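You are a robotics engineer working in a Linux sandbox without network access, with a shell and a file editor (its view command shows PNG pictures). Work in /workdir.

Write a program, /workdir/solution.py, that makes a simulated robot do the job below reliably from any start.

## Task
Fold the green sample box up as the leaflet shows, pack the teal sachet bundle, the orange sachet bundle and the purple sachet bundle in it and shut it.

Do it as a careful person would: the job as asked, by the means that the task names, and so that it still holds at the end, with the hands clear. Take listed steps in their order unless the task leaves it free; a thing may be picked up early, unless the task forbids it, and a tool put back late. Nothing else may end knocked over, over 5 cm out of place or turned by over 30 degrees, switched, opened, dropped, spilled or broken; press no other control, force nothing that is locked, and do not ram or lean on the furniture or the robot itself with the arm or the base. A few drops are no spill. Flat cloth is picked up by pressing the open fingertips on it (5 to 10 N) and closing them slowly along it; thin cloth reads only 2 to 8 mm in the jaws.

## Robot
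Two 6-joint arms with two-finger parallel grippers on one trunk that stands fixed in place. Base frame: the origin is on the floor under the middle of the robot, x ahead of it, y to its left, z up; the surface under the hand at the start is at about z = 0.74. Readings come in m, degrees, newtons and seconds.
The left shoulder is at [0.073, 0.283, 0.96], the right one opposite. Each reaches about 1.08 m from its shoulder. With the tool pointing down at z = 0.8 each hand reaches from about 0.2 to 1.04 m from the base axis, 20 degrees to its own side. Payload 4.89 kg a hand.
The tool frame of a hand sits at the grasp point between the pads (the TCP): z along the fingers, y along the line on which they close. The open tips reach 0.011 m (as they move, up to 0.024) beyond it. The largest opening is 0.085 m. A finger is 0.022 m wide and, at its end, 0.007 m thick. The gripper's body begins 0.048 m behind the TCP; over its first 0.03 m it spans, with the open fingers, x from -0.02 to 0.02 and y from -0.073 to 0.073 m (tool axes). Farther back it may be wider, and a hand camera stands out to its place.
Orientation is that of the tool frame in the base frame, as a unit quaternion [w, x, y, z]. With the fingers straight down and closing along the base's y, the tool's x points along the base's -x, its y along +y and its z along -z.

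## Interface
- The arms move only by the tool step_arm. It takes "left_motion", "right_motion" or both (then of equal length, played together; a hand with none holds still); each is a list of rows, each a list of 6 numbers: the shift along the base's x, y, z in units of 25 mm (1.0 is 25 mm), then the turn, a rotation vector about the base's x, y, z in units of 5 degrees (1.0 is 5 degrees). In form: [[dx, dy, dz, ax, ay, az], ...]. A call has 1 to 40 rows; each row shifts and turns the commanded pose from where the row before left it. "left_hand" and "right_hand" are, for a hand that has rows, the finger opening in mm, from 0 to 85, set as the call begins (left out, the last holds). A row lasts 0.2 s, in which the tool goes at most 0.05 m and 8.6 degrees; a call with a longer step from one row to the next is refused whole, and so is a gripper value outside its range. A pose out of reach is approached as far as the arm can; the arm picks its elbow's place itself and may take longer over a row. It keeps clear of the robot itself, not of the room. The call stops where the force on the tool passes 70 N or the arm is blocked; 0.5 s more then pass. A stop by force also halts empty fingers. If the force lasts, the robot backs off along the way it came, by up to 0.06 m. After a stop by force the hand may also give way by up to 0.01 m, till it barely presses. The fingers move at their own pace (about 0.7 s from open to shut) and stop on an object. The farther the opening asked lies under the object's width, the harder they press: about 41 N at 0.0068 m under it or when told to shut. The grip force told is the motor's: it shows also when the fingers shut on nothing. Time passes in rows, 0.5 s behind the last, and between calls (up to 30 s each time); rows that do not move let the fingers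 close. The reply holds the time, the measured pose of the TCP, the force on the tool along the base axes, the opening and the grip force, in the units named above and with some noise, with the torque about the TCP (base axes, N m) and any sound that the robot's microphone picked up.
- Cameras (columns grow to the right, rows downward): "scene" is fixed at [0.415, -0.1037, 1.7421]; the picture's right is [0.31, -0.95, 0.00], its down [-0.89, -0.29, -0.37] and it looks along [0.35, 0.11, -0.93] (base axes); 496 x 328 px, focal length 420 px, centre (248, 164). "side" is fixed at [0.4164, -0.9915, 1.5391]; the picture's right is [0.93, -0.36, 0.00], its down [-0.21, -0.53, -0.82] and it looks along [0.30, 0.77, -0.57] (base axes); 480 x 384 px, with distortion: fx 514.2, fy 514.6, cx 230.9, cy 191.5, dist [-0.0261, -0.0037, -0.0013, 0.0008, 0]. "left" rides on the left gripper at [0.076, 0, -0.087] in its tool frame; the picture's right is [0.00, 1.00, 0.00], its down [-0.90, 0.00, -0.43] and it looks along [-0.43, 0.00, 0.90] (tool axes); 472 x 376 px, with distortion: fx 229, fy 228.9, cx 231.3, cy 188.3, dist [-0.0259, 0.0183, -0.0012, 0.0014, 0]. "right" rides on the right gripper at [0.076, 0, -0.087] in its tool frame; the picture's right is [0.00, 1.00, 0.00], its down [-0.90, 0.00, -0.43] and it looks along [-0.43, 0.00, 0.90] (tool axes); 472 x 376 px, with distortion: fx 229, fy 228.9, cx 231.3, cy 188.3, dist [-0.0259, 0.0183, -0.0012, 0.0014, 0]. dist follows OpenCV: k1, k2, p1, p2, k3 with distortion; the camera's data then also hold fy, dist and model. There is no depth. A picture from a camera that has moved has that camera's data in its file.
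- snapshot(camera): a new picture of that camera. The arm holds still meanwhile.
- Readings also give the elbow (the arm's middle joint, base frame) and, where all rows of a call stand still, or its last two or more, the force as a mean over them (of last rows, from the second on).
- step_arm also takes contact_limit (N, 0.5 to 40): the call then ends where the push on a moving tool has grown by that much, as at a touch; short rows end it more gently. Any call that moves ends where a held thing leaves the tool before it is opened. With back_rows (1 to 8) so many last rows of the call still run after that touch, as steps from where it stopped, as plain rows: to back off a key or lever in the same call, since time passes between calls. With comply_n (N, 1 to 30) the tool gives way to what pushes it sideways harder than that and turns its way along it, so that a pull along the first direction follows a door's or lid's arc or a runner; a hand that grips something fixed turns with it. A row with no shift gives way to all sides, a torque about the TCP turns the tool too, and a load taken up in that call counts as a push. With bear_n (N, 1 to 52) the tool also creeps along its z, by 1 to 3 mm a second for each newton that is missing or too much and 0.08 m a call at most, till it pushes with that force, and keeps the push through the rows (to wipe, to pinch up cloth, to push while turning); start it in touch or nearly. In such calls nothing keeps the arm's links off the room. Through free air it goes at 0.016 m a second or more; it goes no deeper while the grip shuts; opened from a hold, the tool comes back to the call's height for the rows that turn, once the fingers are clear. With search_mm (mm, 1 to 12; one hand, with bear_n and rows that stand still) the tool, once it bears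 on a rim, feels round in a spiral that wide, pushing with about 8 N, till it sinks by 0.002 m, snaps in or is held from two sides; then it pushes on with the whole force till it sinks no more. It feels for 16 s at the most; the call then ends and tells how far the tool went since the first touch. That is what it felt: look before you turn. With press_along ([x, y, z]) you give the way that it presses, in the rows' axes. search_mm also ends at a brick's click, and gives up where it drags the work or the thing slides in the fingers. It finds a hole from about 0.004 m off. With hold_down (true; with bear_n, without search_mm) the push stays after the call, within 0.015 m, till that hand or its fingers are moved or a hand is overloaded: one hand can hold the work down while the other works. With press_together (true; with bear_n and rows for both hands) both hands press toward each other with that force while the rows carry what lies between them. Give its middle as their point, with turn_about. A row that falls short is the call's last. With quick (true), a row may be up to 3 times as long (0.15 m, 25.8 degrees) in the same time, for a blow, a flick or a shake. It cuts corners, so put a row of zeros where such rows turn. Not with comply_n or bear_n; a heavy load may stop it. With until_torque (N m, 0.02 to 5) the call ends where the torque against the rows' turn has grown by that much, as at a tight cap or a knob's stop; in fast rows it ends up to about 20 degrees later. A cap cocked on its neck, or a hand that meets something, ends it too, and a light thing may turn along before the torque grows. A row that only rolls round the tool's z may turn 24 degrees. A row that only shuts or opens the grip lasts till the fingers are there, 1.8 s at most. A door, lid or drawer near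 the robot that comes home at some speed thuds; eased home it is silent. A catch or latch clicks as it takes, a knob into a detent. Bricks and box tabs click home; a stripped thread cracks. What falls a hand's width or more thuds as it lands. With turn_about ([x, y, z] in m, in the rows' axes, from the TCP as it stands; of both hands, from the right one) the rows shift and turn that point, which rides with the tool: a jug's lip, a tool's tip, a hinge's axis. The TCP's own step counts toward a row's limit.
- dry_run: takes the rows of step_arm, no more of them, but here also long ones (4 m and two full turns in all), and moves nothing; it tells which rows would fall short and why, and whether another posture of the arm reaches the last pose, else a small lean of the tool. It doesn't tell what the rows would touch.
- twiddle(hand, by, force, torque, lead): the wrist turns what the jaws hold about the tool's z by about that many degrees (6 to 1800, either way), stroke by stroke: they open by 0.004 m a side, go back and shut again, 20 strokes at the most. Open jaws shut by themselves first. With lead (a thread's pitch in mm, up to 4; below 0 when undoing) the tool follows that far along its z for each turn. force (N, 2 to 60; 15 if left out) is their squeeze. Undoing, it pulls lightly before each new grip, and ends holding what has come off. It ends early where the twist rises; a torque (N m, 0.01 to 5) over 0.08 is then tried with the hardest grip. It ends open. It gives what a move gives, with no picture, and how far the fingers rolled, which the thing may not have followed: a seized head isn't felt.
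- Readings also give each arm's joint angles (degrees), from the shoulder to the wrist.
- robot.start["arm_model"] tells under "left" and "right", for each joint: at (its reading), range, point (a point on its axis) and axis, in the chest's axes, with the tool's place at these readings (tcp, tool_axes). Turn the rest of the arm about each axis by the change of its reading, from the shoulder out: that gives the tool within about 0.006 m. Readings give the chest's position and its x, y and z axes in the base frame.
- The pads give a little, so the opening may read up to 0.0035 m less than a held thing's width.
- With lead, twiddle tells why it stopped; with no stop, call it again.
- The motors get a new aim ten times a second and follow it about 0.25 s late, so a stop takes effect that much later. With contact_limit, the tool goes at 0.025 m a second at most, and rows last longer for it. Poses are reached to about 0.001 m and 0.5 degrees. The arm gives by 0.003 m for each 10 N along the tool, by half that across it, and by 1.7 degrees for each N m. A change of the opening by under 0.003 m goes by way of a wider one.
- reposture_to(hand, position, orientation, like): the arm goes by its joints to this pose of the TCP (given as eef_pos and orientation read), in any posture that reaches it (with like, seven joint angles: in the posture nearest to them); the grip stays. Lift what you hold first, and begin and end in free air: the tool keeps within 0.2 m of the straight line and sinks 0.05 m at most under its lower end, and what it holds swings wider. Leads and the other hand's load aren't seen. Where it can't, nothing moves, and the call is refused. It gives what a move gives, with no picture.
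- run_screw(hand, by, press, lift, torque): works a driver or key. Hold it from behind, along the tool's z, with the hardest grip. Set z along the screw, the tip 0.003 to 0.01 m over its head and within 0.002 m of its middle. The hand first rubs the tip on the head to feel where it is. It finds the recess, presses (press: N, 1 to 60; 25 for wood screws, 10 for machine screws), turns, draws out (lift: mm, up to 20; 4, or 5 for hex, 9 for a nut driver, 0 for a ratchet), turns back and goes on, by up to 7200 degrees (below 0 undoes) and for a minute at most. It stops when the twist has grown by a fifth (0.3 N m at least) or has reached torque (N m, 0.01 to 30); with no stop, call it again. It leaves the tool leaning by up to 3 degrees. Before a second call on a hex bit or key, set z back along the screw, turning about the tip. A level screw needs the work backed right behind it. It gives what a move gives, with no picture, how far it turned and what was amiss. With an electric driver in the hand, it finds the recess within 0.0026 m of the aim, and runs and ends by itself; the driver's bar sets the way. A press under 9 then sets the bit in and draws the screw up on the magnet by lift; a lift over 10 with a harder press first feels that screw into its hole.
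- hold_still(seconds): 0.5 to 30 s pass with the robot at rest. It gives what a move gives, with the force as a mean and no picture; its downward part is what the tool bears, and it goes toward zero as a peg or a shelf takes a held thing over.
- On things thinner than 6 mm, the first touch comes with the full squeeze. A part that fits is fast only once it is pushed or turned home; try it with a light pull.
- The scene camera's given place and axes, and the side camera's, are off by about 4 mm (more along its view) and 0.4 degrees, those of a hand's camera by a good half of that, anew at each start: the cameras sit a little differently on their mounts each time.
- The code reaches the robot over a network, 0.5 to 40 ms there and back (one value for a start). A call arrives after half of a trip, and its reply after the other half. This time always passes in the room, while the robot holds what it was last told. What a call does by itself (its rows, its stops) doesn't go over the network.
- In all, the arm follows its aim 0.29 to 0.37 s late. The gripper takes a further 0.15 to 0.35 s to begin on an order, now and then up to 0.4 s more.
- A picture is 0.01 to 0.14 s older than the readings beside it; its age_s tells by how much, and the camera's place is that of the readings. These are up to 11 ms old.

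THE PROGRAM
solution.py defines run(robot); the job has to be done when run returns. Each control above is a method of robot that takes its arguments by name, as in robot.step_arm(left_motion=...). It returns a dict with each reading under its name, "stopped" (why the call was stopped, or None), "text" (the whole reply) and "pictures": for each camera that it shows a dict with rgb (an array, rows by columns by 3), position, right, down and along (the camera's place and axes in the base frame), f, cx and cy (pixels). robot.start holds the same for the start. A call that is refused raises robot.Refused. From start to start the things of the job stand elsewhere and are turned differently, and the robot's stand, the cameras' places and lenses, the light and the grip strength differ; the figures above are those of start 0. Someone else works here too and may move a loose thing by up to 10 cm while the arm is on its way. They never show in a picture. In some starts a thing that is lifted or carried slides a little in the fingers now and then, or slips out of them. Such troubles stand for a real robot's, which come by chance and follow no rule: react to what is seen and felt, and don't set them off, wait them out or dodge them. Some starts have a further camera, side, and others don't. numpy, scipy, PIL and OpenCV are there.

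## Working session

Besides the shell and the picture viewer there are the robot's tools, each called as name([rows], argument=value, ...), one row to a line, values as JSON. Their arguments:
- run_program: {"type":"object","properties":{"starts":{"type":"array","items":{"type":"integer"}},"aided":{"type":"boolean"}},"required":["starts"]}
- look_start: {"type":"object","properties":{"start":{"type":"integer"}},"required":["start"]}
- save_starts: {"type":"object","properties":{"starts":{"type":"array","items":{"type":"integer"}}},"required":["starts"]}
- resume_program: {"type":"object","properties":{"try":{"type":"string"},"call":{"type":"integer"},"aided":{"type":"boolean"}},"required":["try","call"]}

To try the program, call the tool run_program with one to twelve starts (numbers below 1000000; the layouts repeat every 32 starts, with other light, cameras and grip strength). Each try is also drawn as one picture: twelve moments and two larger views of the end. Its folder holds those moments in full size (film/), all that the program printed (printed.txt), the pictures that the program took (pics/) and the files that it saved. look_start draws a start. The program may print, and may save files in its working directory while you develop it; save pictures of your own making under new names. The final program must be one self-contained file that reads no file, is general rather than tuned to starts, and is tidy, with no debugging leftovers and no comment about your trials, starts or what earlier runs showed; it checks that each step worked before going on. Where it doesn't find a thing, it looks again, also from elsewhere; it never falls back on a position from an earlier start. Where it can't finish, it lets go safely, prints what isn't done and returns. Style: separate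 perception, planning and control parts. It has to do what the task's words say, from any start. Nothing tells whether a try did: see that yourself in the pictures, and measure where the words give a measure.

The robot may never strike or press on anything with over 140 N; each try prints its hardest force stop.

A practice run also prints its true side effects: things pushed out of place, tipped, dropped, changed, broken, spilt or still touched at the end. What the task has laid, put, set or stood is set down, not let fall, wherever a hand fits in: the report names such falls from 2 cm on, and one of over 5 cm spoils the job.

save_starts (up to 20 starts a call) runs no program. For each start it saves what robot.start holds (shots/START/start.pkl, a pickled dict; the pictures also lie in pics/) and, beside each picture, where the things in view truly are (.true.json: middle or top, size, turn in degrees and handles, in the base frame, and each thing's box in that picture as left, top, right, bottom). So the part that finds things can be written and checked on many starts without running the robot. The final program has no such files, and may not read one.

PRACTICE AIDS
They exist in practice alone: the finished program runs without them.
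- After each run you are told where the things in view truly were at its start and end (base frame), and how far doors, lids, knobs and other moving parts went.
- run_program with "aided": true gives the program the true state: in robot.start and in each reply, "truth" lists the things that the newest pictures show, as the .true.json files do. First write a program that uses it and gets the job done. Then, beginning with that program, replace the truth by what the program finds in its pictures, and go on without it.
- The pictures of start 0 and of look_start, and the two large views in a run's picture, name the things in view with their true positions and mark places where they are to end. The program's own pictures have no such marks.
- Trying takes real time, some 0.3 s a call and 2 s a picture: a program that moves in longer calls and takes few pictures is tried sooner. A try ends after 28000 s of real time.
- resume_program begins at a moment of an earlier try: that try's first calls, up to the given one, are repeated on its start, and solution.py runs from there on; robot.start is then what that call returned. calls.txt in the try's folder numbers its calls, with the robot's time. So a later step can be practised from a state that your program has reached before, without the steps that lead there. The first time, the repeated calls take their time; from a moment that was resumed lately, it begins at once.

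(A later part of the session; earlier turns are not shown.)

```bash
cd /workdir; cat src/b_perception.py
```

```text
# ======================================================================================
# Perception
# ======================================================================================

HUES = {"green": (120, 172), "teal": (172, 202), "orange": (5, 42), "purple": (232, 290)}
CAMERAS = ("scene", "left", "right")
CELL = 4.0                                # of the maps of the table
MAP_X, MAP_Y = np.arange(420, 1300, CELL), np.arange(-680, 680, CELL)
MAP_POINTS = np.stack([*np.meshgrid(MAP_X, MAP_Y, indexing="ij"), np.full((len(MAP_X), len(MAP_Y)), TABLE_Z)], axis=-1)
RIMS = {name: panel.rim(5.0) for name, panel in PANELS.items()}


def cell_of(points):
    """Column and row of points in the maps of the table."""
    return (np.asarray(points)[..., 1::-1] - (MAP_Y[0], MAP_X[0])) / CELL


def sample(image, pixels):
    """The image's values at (column, row) pairs, which form a 2D array; zero outside it."""
    return cv2.remap(image.astype(np.float32), pixels.astype(np.float32), None, cv2.INTER_LINEAR)


def disc(radius):
    return cv2.getStructuringElement(cv2.MORPH_ELLIPSE, (2 * radius + 1,) * 2)


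def grown(mask, radius):
    return cv2.dilate(mask.astype(np.uint8), disc(radius)) > 0


def shrunk(mask, radius):
    return ~grown(~mask, radius)


def filled(polygons, shape):
    mask = np.zeros(shape[:2], np.uint8)
    for polygon in polygons:
        cv2.fillConvexPoly(mask, np.round(np.clip(polygon, -5000, 5000) * 8).astype(np.int32), 1, shift=3)
    return mask > 0


def faces(box, eye):
    """For each panel its placement and the height on the flat blank of the face that is turned to the eye."""
    return {name: (placed, CARD * (placed.inverse()(eye)[2] > CARD / 2)) for name, placed in box.placements().items()}


def face_corners(box, eye):
    return [placed(raised(PANELS[name].outline, z)) for name, (placed, z) in faces(box, eye).items()]


class Picture:
    """A camera picture without distortion, with colours that are scaled to make the table white."""

    def __init__(self, name, data, mount):
        self.name = name
        self.K = np.array([[data["f"], 0, data["cx"]], [0, data.get("fy", data["f"]), data["cy"]], [0, 0, 1]])
        axes = Rotation.from_matrix(np.c_[data["right"], data["down"], data["along"]]).as_matrix()
        self.camera = Pose(np.array(data["position"]) * 1000, axes) @ mount
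        rgb = cv2.undistort(np.asarray(data["rgb"], np.float32), self.K, np.array(data.get("dist", [0.0] * 5), float))
        self.rgb = rgb / self._table_colour(rgb)
        self.hue, self.saturation, self.value = cv2.split(cv2.cvtColor(self.rgb, cv2.COLOR_RGB2HSV))
        self.green = self.coloured("green")
        self.hidden = grown(shrunk((self.value < 0.24) & ~self.green, 3), 7) & ~self.green

    def _table_colour(self, rgb):
        seen = self.from_above(rgb)[(MAP_X > 680) & (MAP_X < 1000)].reshape(-1, 3)
        plain = seen[(seen.min(axis=1) > 70) & (seen.min(axis=1) > 0.62 * seen.max(axis=1))]
        return np.median(plain if len(plain) > 50 else rgb.reshape(-1, 3), axis=0).astype(np.float32) + 1

    def coloured(self, colour):
        low, high = HUES[colour]
        return (self.hue > low) & (self.hue < high) & (self.saturation > 0.3) & (self.saturation * self.value > 0.06)

    def bare_table(self):
        return (self.saturation < 0.13) & (self.rgb[..., 2] < 1.1 * self.rgb[..., 0]) & (self.value > 0.5)

    def project(self, points, mount=Pose()):
        seen = (self.camera @ mount).inverse()(points) @ self.K.T
        return seen[..., :2] / np.maximum(seen[..., 2:], 1.0)

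    def locate(self, pixels, z):
        """The points at a height that are seen at these pixels."""
        rays = raised(pixels, 1.0) @ np.linalg.inv(self.K).T @ self.camera.R.T
        return self.camera.p + rays * (z - self.camera.p[2]) / np.minimum(rays[:, 2:], -1e-3)

    def from_above(self, image, height=0.0):
        return sample(image, self.project(MAP_POINTS + (0, 0, height)))

    def evidence(self):
        """Positive where the box is seen, negative where something else is, zero where the view is blocked."""
        return np.where(self.hidden, 0.0, np.where(self.green, 1.0, -1.0))

    def silhouette(self, box):
        return filled([self.project(corners) for corners in face_corners(box, self.camera.p)], self.rgb.shape)

    def contour_matches(self, box, reach):
        """Pairs points on the outline of a supposed box with the nearby places where the green ends.

        Returns their panels, their places on the flat blank, the pixels found and the outline's normals.
        """
        panels, flat, pixels, normals = [], [], [], []
        for name, (placed, z) in faces(box, self.camera.p).items():
            points, outward = RIMS[name]
            at, out, on = (self.project(placed(raised(points + shift, z))) for shift in (0, outward, outward[:, ::-1] * (1, -1)))
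            normal = (on - at)[:, ::-1] * (1, -1)
            normal *= np.sign(np.sum(normal * (out - at), axis=1, keepdims=True)) / (np.linalg.norm(normal, axis=1, keepdims=True) + 1e-9)
            panels += [name] * len(points)
            flat.append(raised(points, z))
            pixels.append(at)
            normals.append(normal)
        panels, flat, pixels, normals = np.array(panels), np.vstack(flat), np.vstack(pixels), np.vstack(normals)

        def across(image, offsets):
            return sample(image, pixels[:, None] + np.asarray(offsets)[..., None] * normals[:, None])

        drawn = across(self.silhouette(box), [-2, 2, 4, reach + 2]) > 0.5
        offsets = np.arange(-reach, reach + 0.1, 0.5)
        greenness = self.rgb[..., 1] - self.rgb[..., 0]
        fall = across(greenness, offsets - 1) - across(greenness, offsets + 1)
        fall *= (across(self.green, offsets - 2) > 0.5) & (across(~self.green & ~self.hidden, offsets + 2.5) > 0.5)
        found = offsets[np.argmax(fall * (1 - 0.4 * np.abs(offsets) / reach), axis=1)][:, None]
        fine = found + np.arange(-2, 2.1, 0.5)
        slope = np.maximum(across(greenness, fine - 0.5) - across(greenness, fine + 0.5), 0) ** 2 + 1e-9
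        found = np.sum(slope * fine, axis=1) / np.sum(slope, axis=1)
        good = drawn[:, 0] & ~drawn[:, 1:].any(axis=1) & (fall.max(axis=1) > 0.06)
        return panels[good], flat[good], (pixels + found[:, None] * normals)[good], normals[good]


def search_box(pictures, box, yaws):
    """The box, with its creases as they are, at the place and at that of the yaws which the pictures bear out best."""
    views = [(picture.camera.p, picture.from_above(picture.evidence())) for picture in pictures]
    half, best = 90, (-np.inf, None)
    for yaw in yaws:
        turned = Box(lying(*box.pose.p, yaw), box.angles)
        score = 0
        for eye, evidence in views:
            shadows = [eye + (corners - eye) * (eye[2] - TABLE_Z) / (eye[2] - corners[:, 2:]) for corners in face_corners(turned, eye)]
            stamp = filled([cell_of(shadow) - cell_of(box.pose.p) + half for shadow in shadows], (2 * half + 1,) * 2)
            score = score + cv2.filter2D(evidence, -1, stamp.astype(np.float32), borderType=cv2.BORDER_CONSTANT)
        if score.max() > best[0]:
            best = score.max(), lying(*MAP_POINTS[np.unravel_index(score.argmax(), score.shape)], yaw)
    return Box(best[1], box.angles)


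def fit_box(pictures, box, creases=(), cameras=(), reaches=(12, 7, 4, 3)):
    """Adjusts the box's place, some of its creases and the mounts of some cameras till its outline fits the pictures.

    Returns the box and, by camera, the correction of its mount.
    """
    spread = np.array([100.0, 100.0, 30.0] + [3.0] * len(creases) + [1.0, 1.0, 1.0, 0.12, 0.12, 0.12] * len(cameras))

    def changed(change):
        bends, shifts = change[3:3 + len(creases)], change[3 + len(creases):].reshape(-1, 6)
        moved = Box(lying(*(box.pose.p + (*change[:2], 0)), box.pose.yaw + change[2]), box.angles)
        return (moved.with_angles({name: box.angles[name] + bend for name, bend in zip(creases, bends)}),
                {name: Pose(shift[:3], turn(shift[3:], 1)) for name, shift in zip(cameras, shifts)})

    def misses(change, matches):
        supposed, mounts = changed(change)
        placed, parts = supposed.placements(), [change / spread]
        for picture, (panels, flat, pixels, normals) in zip(pictures, matches):
            points = np.empty_like(flat)
            for name in set(panels):
                points[panels == name] = placed[name](flat[panels == name])
            miss = np.sum((picture.project(points, mounts.get(picture.name, Pose())) - pixels) * normals, axis=1)
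            parts.append(miss / (1 + (miss / tolerance) ** 2) ** 0.4)
        return np.concatenate(parts)

    change = np.zeros(len(spread))
    for reach in reaches:
        tolerance = reach / 4
        matches = [picture.contour_matches(changed(change)[0], reach) for picture in pictures]
        change = least_squares(misses, change, args=(matches,), max_nfev=8, diff_step=None, x_scale="jac").x
    return changed(change)


def agreement(pictures, box):
    """Pixels in which the pictures bear a supposed box out, less those in which they speak against it."""
    return sum(picture.evidence()[picture.silhouette(box)].sum() for picture in pictures)


class Table:
    """The table's near edge, and how far each place on it is from its other edges and from fixed things."""

    def __init__(self, pictures, box, bundles):
        rises = [np.diff(picture.from_above(picture.value), axis=0) *
                 (picture.from_above(grown(picture.green | picture.hidden, 4))[1:] == 0) *
                 (picture.from_above(np.ones_like(picture.value))[:-1] == 1) for picture in pictures]
        rise = np.clip(rises, -0.15, 0.15)[..., np.abs(MAP_Y) < 450].sum(axis=(0, 2))
        self.edge = MAP_X[np.argmax(rise[MAP_X[1:] < 850])] + CELL / 2

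        votes = sum(picture.from_above(np.where(picture.hidden, 0, np.where(picture.bare_table(), 1.0, -0.6)))
                    for picture in pictures)
        loose = filled([cell_of(corners) for corners in face_corners(box, box.pose.p)], votes.shape)
        for pose in bundles.values():
            loose |= np.linalg.norm(MAP_POINTS - pose.p, axis=-1) < 70
        free = (votes > 0) | grown(loose, 2) | (MAP_POINTS[..., 0] < self.edge + 20)
        free = grown(shrunk(grown(free, 2), 12), 10)
        _, regions = cv2.connectedComponents(free.astype(np.uint8))
        self.room = cv2.distanceTransform((regions == regions[0, 0]).astype(np.uint8), cv2.DIST_L2, 5) * CELL

    def clearance(self, points):
        column, row = np.moveaxis(np.round(cell_of(points)).astype(int), -1, 0)
        return self.room[np.clip(row, 0, len(MAP_X) - 1), np.clip(column, 0, len(MAP_Y) - 1)]


def spot_bundle(pictures, colour):
    """Roughly where the pictures show a patch of a bundle's size and colour on the table or the box, or None."""
    patch, ring = disc(7).astype(np.float32), (disc(24) - np.pad(disc(17), 7)).astype(np.float32)
    scores = []
    for picture in pictures:
        def share(mask, kernel):
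            return cv2.filter2D(picture.from_above(mask, BUNDLE[2]), -1, kernel / kernel.sum(), borderType=cv2.BORDER_CONSTANT)

        coloured = picture.coloured(colour)
        scores.append(np.maximum(share(coloured, patch) - 4 * share(coloured, ring), 0) *
                      share(picture.bare_table() | picture.green, ring) ** 2)
    best = np.unravel_index(np.sum(scores, axis=0).argmax(), scores[0].shape)
    return MAP_POINTS[best] if max(score[best] for score in scores) > 0.1 else None


def fit_bundle(picture, colour, near, floor=0.0):
    """The pose of a bundle that lies flat near a point, and how well the picture fits that, from 0 to 1."""
    span = np.arange(-100.0, 101.0)
    points = np.stack([*np.meshgrid(span, span, indexing="ij"), np.zeros((len(span),) * 2)], axis=-1)
    top = points + (*near[:2], TABLE_Z + floor + BUNDLE[2])
    chroma = sample(picture.coloured(colour) * picture.saturation * picture.value, picture.project(top))

    def best_of(yaws):
        results = []
        for yaw in yaws:
            along, across = np.abs(np.moveaxis(points[45:-45, 45:-45] @ turn(Z_AXIS, yaw), -1, 0)[:2])
            printed = np.clip(np.min([BUNDLE[0] / 2 - 1.5 - along, BUNDLE[1] / 2 - 1.5 - across, along - 7], axis=0), 0, 1)
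            score = cv2.matchTemplate(chroma, printed.astype(np.float32), cv2.TM_CCORR) / np.linalg.norm(printed)
            row, column = np.unravel_index(score.argmax(), score.shape)
            seen = np.linalg.norm(chroma[row:row + len(printed), column:column + len(printed)])
            results.append((score.max(), score.max() / (seen + 1e-6), lying(*top[row + 55, column + 55, :2], TABLE_Z + floor, yaw)))
        return max(results, key=lambda result: result[0])

    rough = best_of(range(0, 180, 6))[2].yaw
    _, quality, pose = best_of(rough + np.arange(-4, 5))
    return pose, quality


def overlap(pictures, box):
    """How alike the green in the pictures and a supposed box are, from 0 to 1."""
    common = either = 0
    for picture in pictures:
        drawn = picture.silhouette(box)
        common += np.sum(drawn & picture.green)
        either += np.sum(drawn & ~picture.hidden | grown(drawn, 15) & picture.green)
    return common / max(either, 1)


def has_moved(picture, box, table):
    """Whether a picture shows green over the table where a supposed box is not."""
    stray = picture.from_above(picture.green & ~grown(picture.silhouette(box), 4)) > 0.5
    return np.sum(shrunk(stray, 1) & (table.room > 10)) * CELL ** 2 > 800


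class Eyes:
    """Takes pictures and keeps the corrections of the hand cameras' mounts."""

    def __init__(self, robot):
        self.robot = robot
        self.mounts = {}

    def shoot(self, *cameras):
        return [Picture(name, self.robot.snapshot(camera=name)["pictures"][name], self.mounts.get(name, Pose()))
                for name in cameras]

    def calibrate(self, pictures, blank):
        """Corrects the mounts, and the pictures, from several views of the flat blank; returns the blank."""
        blank, self.mounts = fit_box(pictures, blank, cameras=CAMERAS, reaches=(7, 4, 3))
        for picture in pictures:
            picture.camera = picture.camera @ self.mounts[picture.name]
        return blank


def find_blank(pictures):
    """The flat blank, wherever it lies, or None."""
    blank = fit_box(pictures, search_box(pictures, Box(lying(800, 0, TABLE_Z, 0)), range(0, 360, 6)))[0]
    return blank if overlap(pictures, blank) > 0.7 else None


def find_box(pictures, expected, bent, doubtful):
    """The box as the pictures show it, or None. Bent creases are measured; doubtful ones may be at any angle."""
    def merit(supposed):
        return agreement(pictures, supposed)

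    box = fit_box(pictures, expected, bent)[0]
    if overlap(pictures, box) < 0.85:
        found = search_box(pictures, expected, expected.pose.yaw + np.arange(-48, 49, 6))
        box = max(box, fit_box(pictures, found, bent)[0], key=merit)
    for name in 2 * list(doubtful):
        other = max((box.with_angles({name: angle}) for angle in range(0, 121, 10)), key=merit)
        if merit(other) > merit(box) + 100:
            box = fit_box(pictures, other, bent)[0]
    return box if overlap(pictures, box) > 0.6 else None
```

```bash
cd /workdir; ls runs runs/038_start0 runs/038_start0/film; cut -c1-230 runs/038_start0/printed.txt | tail -60; ls start0 start0/pics; head -c 1500 shots/0/pics/*scene.true.json
```

```text
runs:
003_start0
004_start0
005_start0
006_start0
007_start0
008_start0
009_start0
010_start0
011_start0
012_start0
013_start0
014_start0
015_start0
016_start0
017_start22
018_start22
019_start22
020_start22
021_start22
022_start22
023_start22
024_start22
025_start22
026_start22
027_start22
028_start22
029_start22
030_start22
031_start22
032_start22
033_start22
034_start22
035_start22
036_start2
036_start26
036_start9
037_start0
037_start12
037_start2
037_start22
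038_start0
038_start12
038_start2

runs/038_start0:
calls.txt
film
film.png
pics
printed.txt
solution.py
state_016.pkl
state_033.pkl
state_048.pkl
state_061.pkl
state_076.pkl
state_097.pkl
state_113.pkl
state_133.pkl
state_153.pkl
state_174.pkl
state_210.pkl
state_221.pkl
state_242.pkl
state_279.pkl
state_290.pkl
state_311.pkl
state_347.pkl

runs/038_start0/film:
00_0s.png
01_46s.png
02_82s.png
03_128s.png
04_193s.png
05_268s.png
06_355s.png
07_423s.png
08_476s.png
09_535s.png
10_589s.png
11_644s.png
#146 302s left back ear d[ 0.4  0.1 -0.5] yaw-1 t0 front=78 back=68 lfe=82 lbe=133 rfe=79 rbe=77 FL [-0.7 -0.1  0. ] FR [ 2.2 -6.4 35.3] sp292
#153 312S LOOK [650.5 -35.7] -88.0 err[0.  0.5] 0.1 ov0.94 front=80/78? back=69/68? lfe=80/82 lbe=79/76 rfe=81/78 rbe=81/77 cpu42
#159 326s pinched 3.0 d[ 0.3 -0.5  0.5] yaw-0 t0 front=80 back=68 lfe=82 lbe=76 rfe=78 FL [-0.2  0.   0.3] FR [-0.1 -0.1 -0.1] sp222
#162 330s under d[ 5.3 -0.7 52.5] yaw-0 t14 front=56 back=68 lfe=82 lbe=76 rfe=78 rbe=77 FL [-0.6  0.   0.2] FR [ 0.6 -1.   0.4] sp287
#166 343s top bent d[ 1.3 -0.5  0.5] yaw1 t0 front=88 back=67 lfe=82 lbe=76 rfe=90 rbe=98 ro=90 rt=65 ri=44 FL [-3.3  0.9 -0.3] FR [1.1 0.1 6.7] sp248
#174 355S LOOK [649.3 -38.9] -87.5 err[-0.   0.3] -0.5 ov0.94 front=80/79? back=69/68? lfe=80/82 lbe=78/76 rfe=81/79 rbe=79/68 ro=41/40 rt=49/37 ri=9/23 cpu45
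#182 377s held d[-1.  -3.3 -0.5] yaw1 t0 front=78 back=93 lfe=81 lbe=75 rt=37 ri=23 FL [-0.4 -0.6 10.1] FR [-0.1  0.1 -0. ] sp222
#190 389s over d[-8.  -1.  -0.5] yaw1 t0 lfe=78 lbe=74 rfe=84 rbe=86 ro=78 rt=45 ri=25 FL [ 0.4  0.2 -0.5] FR [0.7 1.1 1.9] sp280
#191 391s straddle d[-10.9  -0.9  -0.5] yaw1 t0 lfe=78 lbe=74 rfe=96 rbe=88 ro=85 rt=46 ri=69 FL [-0.3 -0.1  0.3] FR [-0.8 -2.1  6.7] sp285
#193 394s down d[ 0.1 -0.4 -0.5] yaw1 t0 lfe=77 lbe=68 rfe=89 rbe=89 ro=89 rt=47 ri=104 FL [-0.7 -0.5 -0.2] FR [-0.1 -1.4 15.1] sp266
#194 396s squeezed 22.5 d[4.1 0.5 0.5] yaw0 t0 lfe=72 lbe=67 rfe=89 rbe=90 ro=90 rt=44 ri=114 FL [0.1 1.4 1. ] FR [-4.2 -1.7 12.2] sp268
#195 397s down d[ 2.1 -0.4 -0.5] yaw0 t0 lfe=73 lbe=65 rfe=89 rbe=89 ro=89 rt=40 ri=111 FL [ 0.4 -0.   0.6] FR [ 1.  -2.1 11.2] sp266
#196 398s squeezed 23.1 d[5.1 0.4 0.5] yaw0 t0 lfe=70 lbe=65 rfe=89 rbe=90 ro=90 rt=41 ri=117 FL [-0.3  1.7  0. ] FR [-4.4 -1.  11.6] sp268
#197 400s down d[ 1.1 -0.4 -0.5] yaw0 t0 lfe=72 lbe=65 rfe=89 rbe=89 ro=89 rt=40 ri=110 FL [-0.4  0.9  0.6] FR [ 4.  -3.6 15.5] sp266
#198 402s squeezed 22.8 d[ 5.1  0.4 -0.5] yaw0 t0 lfe=68 lbe=65 rfe=89 rbe=90 ro=90 rt=41 ri=116 FL [0.1 1.3 1.4] FR [-1.8 -1.2 13.5] sp268
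#203 410s seated d[ 0.1 -0.4  0.5] yaw0 t1 lfe=66 lbe=70 rfe=89 rbe=90 ro=90 rt=46 ri=114 FL [-0.1 -0.   0.2] FR [ 1.  -1.8  6.2] sp261
#210 416S LOOK [624.1 -42.5] -77.3 err[0.3 0.2] 0.3 ov0.95 front=69/78? back=71/93? lfe=79/66 lbe=75/61 rfe=82/79 rbe=78/77 ro=51/51 rt=91/36 ri=86/68 cpu50
   !!!! NET ['right top', 'right inner']
#214 426s pinched 2.8 d[-0.3 -2.3  0.5] yaw0 t0 front=70 back=71 lfe=66 lbe=61 rfe=79 rbe=77 ro=51 rt=36 ri=68 FL [ 0.2 -0.2 -0.1] FR [-0.1  0.6  1.1] sp222
#221 432S LOOK [651.5 -33.8] -89.9 err[0.1 0.5] -0.1 ov0.95 front=71/70? back=71/71? lfe=66/66 lbe=62/61 rfe=80/79 rbe=78/77 ro=52/51 rt=33/36 ri=68/68 cpu52
#227 446s pinched 3.1 d[ 0.2 -2.5 -0.5] yaw-0 t0 front=71 back=71 lfe=66 lbe=61 rfe=79 ro=51 rt=36 ri=68 FL [0.  0.4 1.2] FR [ 0.1  0.1 -0. ] sp221
#230 451s under d[ 1.2 -0.5 58.5] yaw-0 t5 front=57 back=71 lfe=66 lbe=61 rfe=79 rbe=77 ro=51 rt=36 ri=68 FL [ 0.4 -0.6 -0.3] FR [-0.3  0.   0.6] sp319
#234 464s top bent d[ 0.2  2.5 -0.5] yaw-0 t0 front=87 back=68 lfe=66 lbe=61 rfe=86 rbe=86 ro=62 rt=27 ri=88 FL [-0.6 -0.2  8. ] FR [-3.9 -0.1 19.2] sp249
#242 476S LOOK [653.5 -33.9] -89.6 err[-0.   0.5] -0.4 ov0.95 front=80/79? back=72/72? lfe=65/66 lbe=62/61 rfe=80/79 rbe=77/64 ro=36/39 rt=101/37 ri=7/68 cpu55
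   !!!! NET ['right top', 'right inner']
#250 493s held d[ 0.1 -1.   0.5] yaw0 t0 front=87 back=72 lfe=66 lbe=61 rt=37 ri=68 FL [-1.   2.2  9.4] FR [ 0.  -0.1 -0.1] sp222
#258 502s over d[-0.9 -1.  -0.5] yaw1 t0 lfe=66 lbe=61 rfe=86 rbe=84 ro=76 rt=49 ri=54 FL [ 0.   0.2 -0.6] FR [ 1.1 -0.8  3.6] sp273
#259 505s straddle d[-3.9 -1.  -0.5] yaw1 t0 lfe=66 lbe=61 rfe=88 rbe=91 ro=84 rt=38 ri=82 FL [0.5 0.5 0.3] FR [-0.  -0.5  5.7] sp285
#261 508s down d[ 6.1  0.  -0.5] yaw1 t0 lfe=66 lbe=61 rfe=89 rbe=89 ro=89 rt=48 ri=101 FL [-0.3 -0.3  0. ] FR [-0.6 -5.6 26.7] sp264
#262 510s squeezed 35.0 d[11.1  1.   1.5] yaw1 t1 lfe=58 lbe=59 rfe=89 rbe=89 ro=88 rt=47 ri=102 FL [ 0.7 -0.2 -0.1] FR [-7.4  0.4 24. ] sp266
#263 511s down d[15.1  1.  -0.5] yaw1 t0 front=78 lfe=55 lbe=57 rfe=89 rbe=92 ro=90 rt=46 ri=100 FL [-0.5 -0.1 -1.2] FR [ 0.5 -2.  22.8] sp264
#264 512s squeezed 35.4 d[16.1  1.   2.5] yaw1 t2 front=78 lfe=51 lbe=53 rfe=89 rbe=89 ro=88 rt=48 ri=100 FL [0.  0.4 1. ] FR [-8.7 -2.8 21.4] sp266
#265 514s down d[16.1  1.  -0.5] yaw1 t0 front=78 lfe=53 lbe=57 rfe=89 rbe=91 ro=89 rt=47 ri=98 FL [0.6 0.7 0.5] FR [ 1.2 -0.3 19.9] sp264
#266 515s squeezed 35.9 d[19.1  1.   2.5] yaw0 t2 front=78 lfe=49 lbe=53 rfe=89 rbe=89 ro=88 rt=48 ri=99 FL [ 0.6 -1.2  0.6] FR [-7.9  1.  18.8] sp266
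   #267 STOP stopped in row 1 (right hand): the held thing left the tool; the commanded pose is now the
   #268 STOP stopped in row 2 (right hand): the held thing left the tool; the commanded pose is now the
#272 524s seated d[45.1  0.  -0.5] yaw1 t0 front=77 lfe=66 lbe=61 rfe=79 rbe=73 ro=47 rt=33 ri=84 FL [ 0.2 -0.   0.1] FR [-0.6 -1.9 12.6] sp258
#279 530S LOOK [653.4 -78.5] -89.0 err[-0.1  0.6] -0.0 ov0.95 front=78/77? back=69/72? lfe=66/66 lbe=62/61 rfe=80/79 rbe=69/74 ro=47/48 rt=94/33 ri=87/68 cpu59
   !!!! NET ['right top', 'right inner']
#283 538s pinched 2.8 d[-0.4 -0.   0.5] yaw0 t0 front=78 back=68 lfe=66 lbe=61 rfe=79 rbe=74 ro=48 rt=33 ri=68 FL [0.2 0.  0.1] FR [0.  0.2 0.1] sp220
#290 545S LOOK [652.  -35.3] -90.1 err[0.  0.5] 0.1 ov0.95 front=80/78? back=68/68? lfe=65/66 lbe=62/61 rfe=79/79 rbe=74/74 ro=48/48 rt=30/33 ri=68/68 cpu61
#296 559s pinched 2.8 d[-0.4  3.   0.5] yaw0 t0 front=79 back=68 lfe=66 lbe=61 rfe=79 ro=48 rt=33 ri=68 FL [0.2 0.  0.4] FR [0.1 0.  0.1] sp220
#299 564s under d[ 1.7 -4.  50.5] yaw0 t14 front=56 back=68 lfe=66 lbe=61 rfe=79 rbe=73 ro=48 rt=33 ri=68 FL [ 0.2  0.3 -0.2] FR [-0.3  0.3 -0.3] sp285
#303 577s top bent d[1.7 1.  0.5] yaw0 t0 front=88 back=66 lfe=66 lbe=61 rfe=86 rbe=82 ro=62 rt=25 ri=90 FL [2.1 0.8 4.1] FR [-3.9 -3.2 15.9] sp248
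#311 589S LOOK [651.9 -37.3] -89.8 err[-0.5  0.1] -0.2 ov0.95 front=80/79? back=71/71? lfe=65/66 lbe=61/61 rfe=79/79 rbe=73/64 ro=38/39 rt=89/33 ri=8/67 cpu66
   !!!! NET ['right top', 'right inner']
#319 608s held d[0.1 0.  0.5] yaw0 t0 front=82 back=71 lfe=66 lbe=61 rt=33 ri=67 FL [-0.8  1.5  8.4] FR [-0.2 -0.1  0.1] sp221
#327 617s over d[ 0.1  0.  -0.5] yaw1 t0 lfe=66 lbe=61 rfe=86 rbe=84 ro=79 rt=43 ri=63 FL [ 0.1 -0.3 -0.3] FR [ 1.5 -1.5  3.4] sp273
#328 620s straddle d[-2.9  1.  -0.5] yaw0 t0 lfe=66 lbe=61 rfe=89 rbe=89 ro=88 rt=48 ri=70 FL [0.2 0.1 0.4] FR [ 0.5 -0.4  5.5] sp288
#330 623s down d[ 5.1  0.  -0.5] yaw1 t0 lfe=64 lbe=61 rfe=89 rbe=89 ro=88 rt=48 ri=99 FL [ 0.4  0.7 -0.1] FR [-1.  -3.1 29.5] sp267
#331 624s squeezed 34.5 d[8.1 1.  1.5] yaw1 t1 lfe=57 lbe=61 rfe=89 rbe=89 ro=88 rt=48 ri=100 FL [0.3 0.9 0.6] FR [-9.1 -2.9 27.8] sp269
#332 626s down d[ 8.1  1.  -0.5] yaw1 t0 front=78 lfe=59 lbe=61 rfe=89 rbe=89 ro=88 rt=48 ri=100 FL [-0.1  0.8 -0.5] FR [-1.4 -3.6 23.2] sp267
#333 627s squeezed 35.3 d[12.1  1.   2.5] yaw1 t1 front=78 lfe=53 lbe=57 rfe=89 rbe=89 ro=88 rt=48 ri=100 FL [ 0.4 -0.1  0.3] FR [-6.9  1.  22.4] sp269
#334 628s down d[13.1  1.  -0.5] yaw1 t0 front=78 lfe=54 lbe=58 rfe=89 rbe=90 ro=89 rt=47 ri=99 FL [-0.1  0.5  0. ] FR [ 0.6 -5.6 22.1] sp267
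#335 630s squeezed 36.0 d[17.1  2.   2.5] yaw1 t1 front=78 lfe=48 lbe=55 rfe=89 rbe=89 ro=88 rt=48 ri=99 FL [0.9 0.3 0.2] FR [-7.  -2.1 18.8] sp269
   #336 STOP stopped in row 1 (right hand): the held thing left the tool; the commanded pose is now the
#340 637s seated d[27.1  1.  -0.5] yaw1 t0 front=76 lfe=53 lbe=55 rfe=79 rbe=75 ro=44 rt=39 ri=79 FL [-0.1  0.3  0.4] FR [ 2.2 -2.5  9.6] sp262
#347 643S LOOK [654.9 -74.2] -87.9 err[-0.3  0.3] -0.1 ov0.95 front=74/76? back=65/71? lfe=65/64 lbe=61/61 rfe=82/79 rbe=60/75 ro=44/44 rt=88/33 ri=86/67 cpu71
   !!!! NET ['right top', 'right inner']
Not done: folding the box, packing the bundles, shutting the box (these creases do not stay folded: right outer, right top, right inner)
start0:
pics

start0/pics:
000_left.json
000_left.png
000_right.json
000_right.png
000_scene.json
000_scene.png
000_side.json
000_side.png
{"time_s": 0.0, "things": [{"name": "green sample box", "centre": [0.701, -0.052, 0.741], "size": [0.216, 0.103, 0.003], "yaw": -75.0, "tilt": 0, "foot_top_z": [0.74, 0.743], "box": [218, 182, 308, 227]}, {"name": "teal sachet bundle", "centre": [0.761, 0.212, 0.751], "size": [0.069, 0.052, 0.022], "yaw": -124.0, "tilt": 0, "foot_top_z": [0.74, 0.762], "box": [156, 134, 189, 168]}, {"name": "green sample box inside", "top": [0.704, -0.051, 0.743], "size": [0.172, 0.076], "yaw": -75.0}, {"name": "orange sachet bundle", "centre": [0.944, 0.346, 0.751], "size": [0.069, 0.052, 0.022], "yaw": 16.0, "tilt": 0, "foot_top_z": [0.74, 0.762], "box": [140, 66, 163, 92]}, {"name": "purple sachet bundle", "centre": [0.915, -0.265, 0.751], "size": [0.069, 0.052, 0.022], "yaw": 174.0, "tilt": 0, "foot_top_z": [0.74, 0.762], "box": [353, 134, 383, 167]}, {"name": "green sample box right front ear", "centre": [0.659, -0.195, 0.741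], "handles": [[0.667, -0.21, 0.741]], "moves": "turns", "axis": [-0.97, -0.26, 0.0], "pivot": [0.651, -0.174, 0.741], "now": -0.0, "shut_open": [90.0, 0.0], "box": [306, 228, 327, 249]}, {"name": "green sample box right inner wall", "centre": [0.752, -0.242, 0.741], "handles": [[0.757, -0.26, 0.741]], "moves": "turns", "axis": [-0.97, -0.26, 0.0], "pivot": [0.745, -0.216, 0.741], "now": 0.0, "shut_open": [90.0, 0.0], "box": [333, 188, 356, 227]}, {"name": "green sample box right wall top", "centre": [0.744, -0.213, 0.741], "moves": "turns", "axis": [-0.97, -0.26, 0.
```

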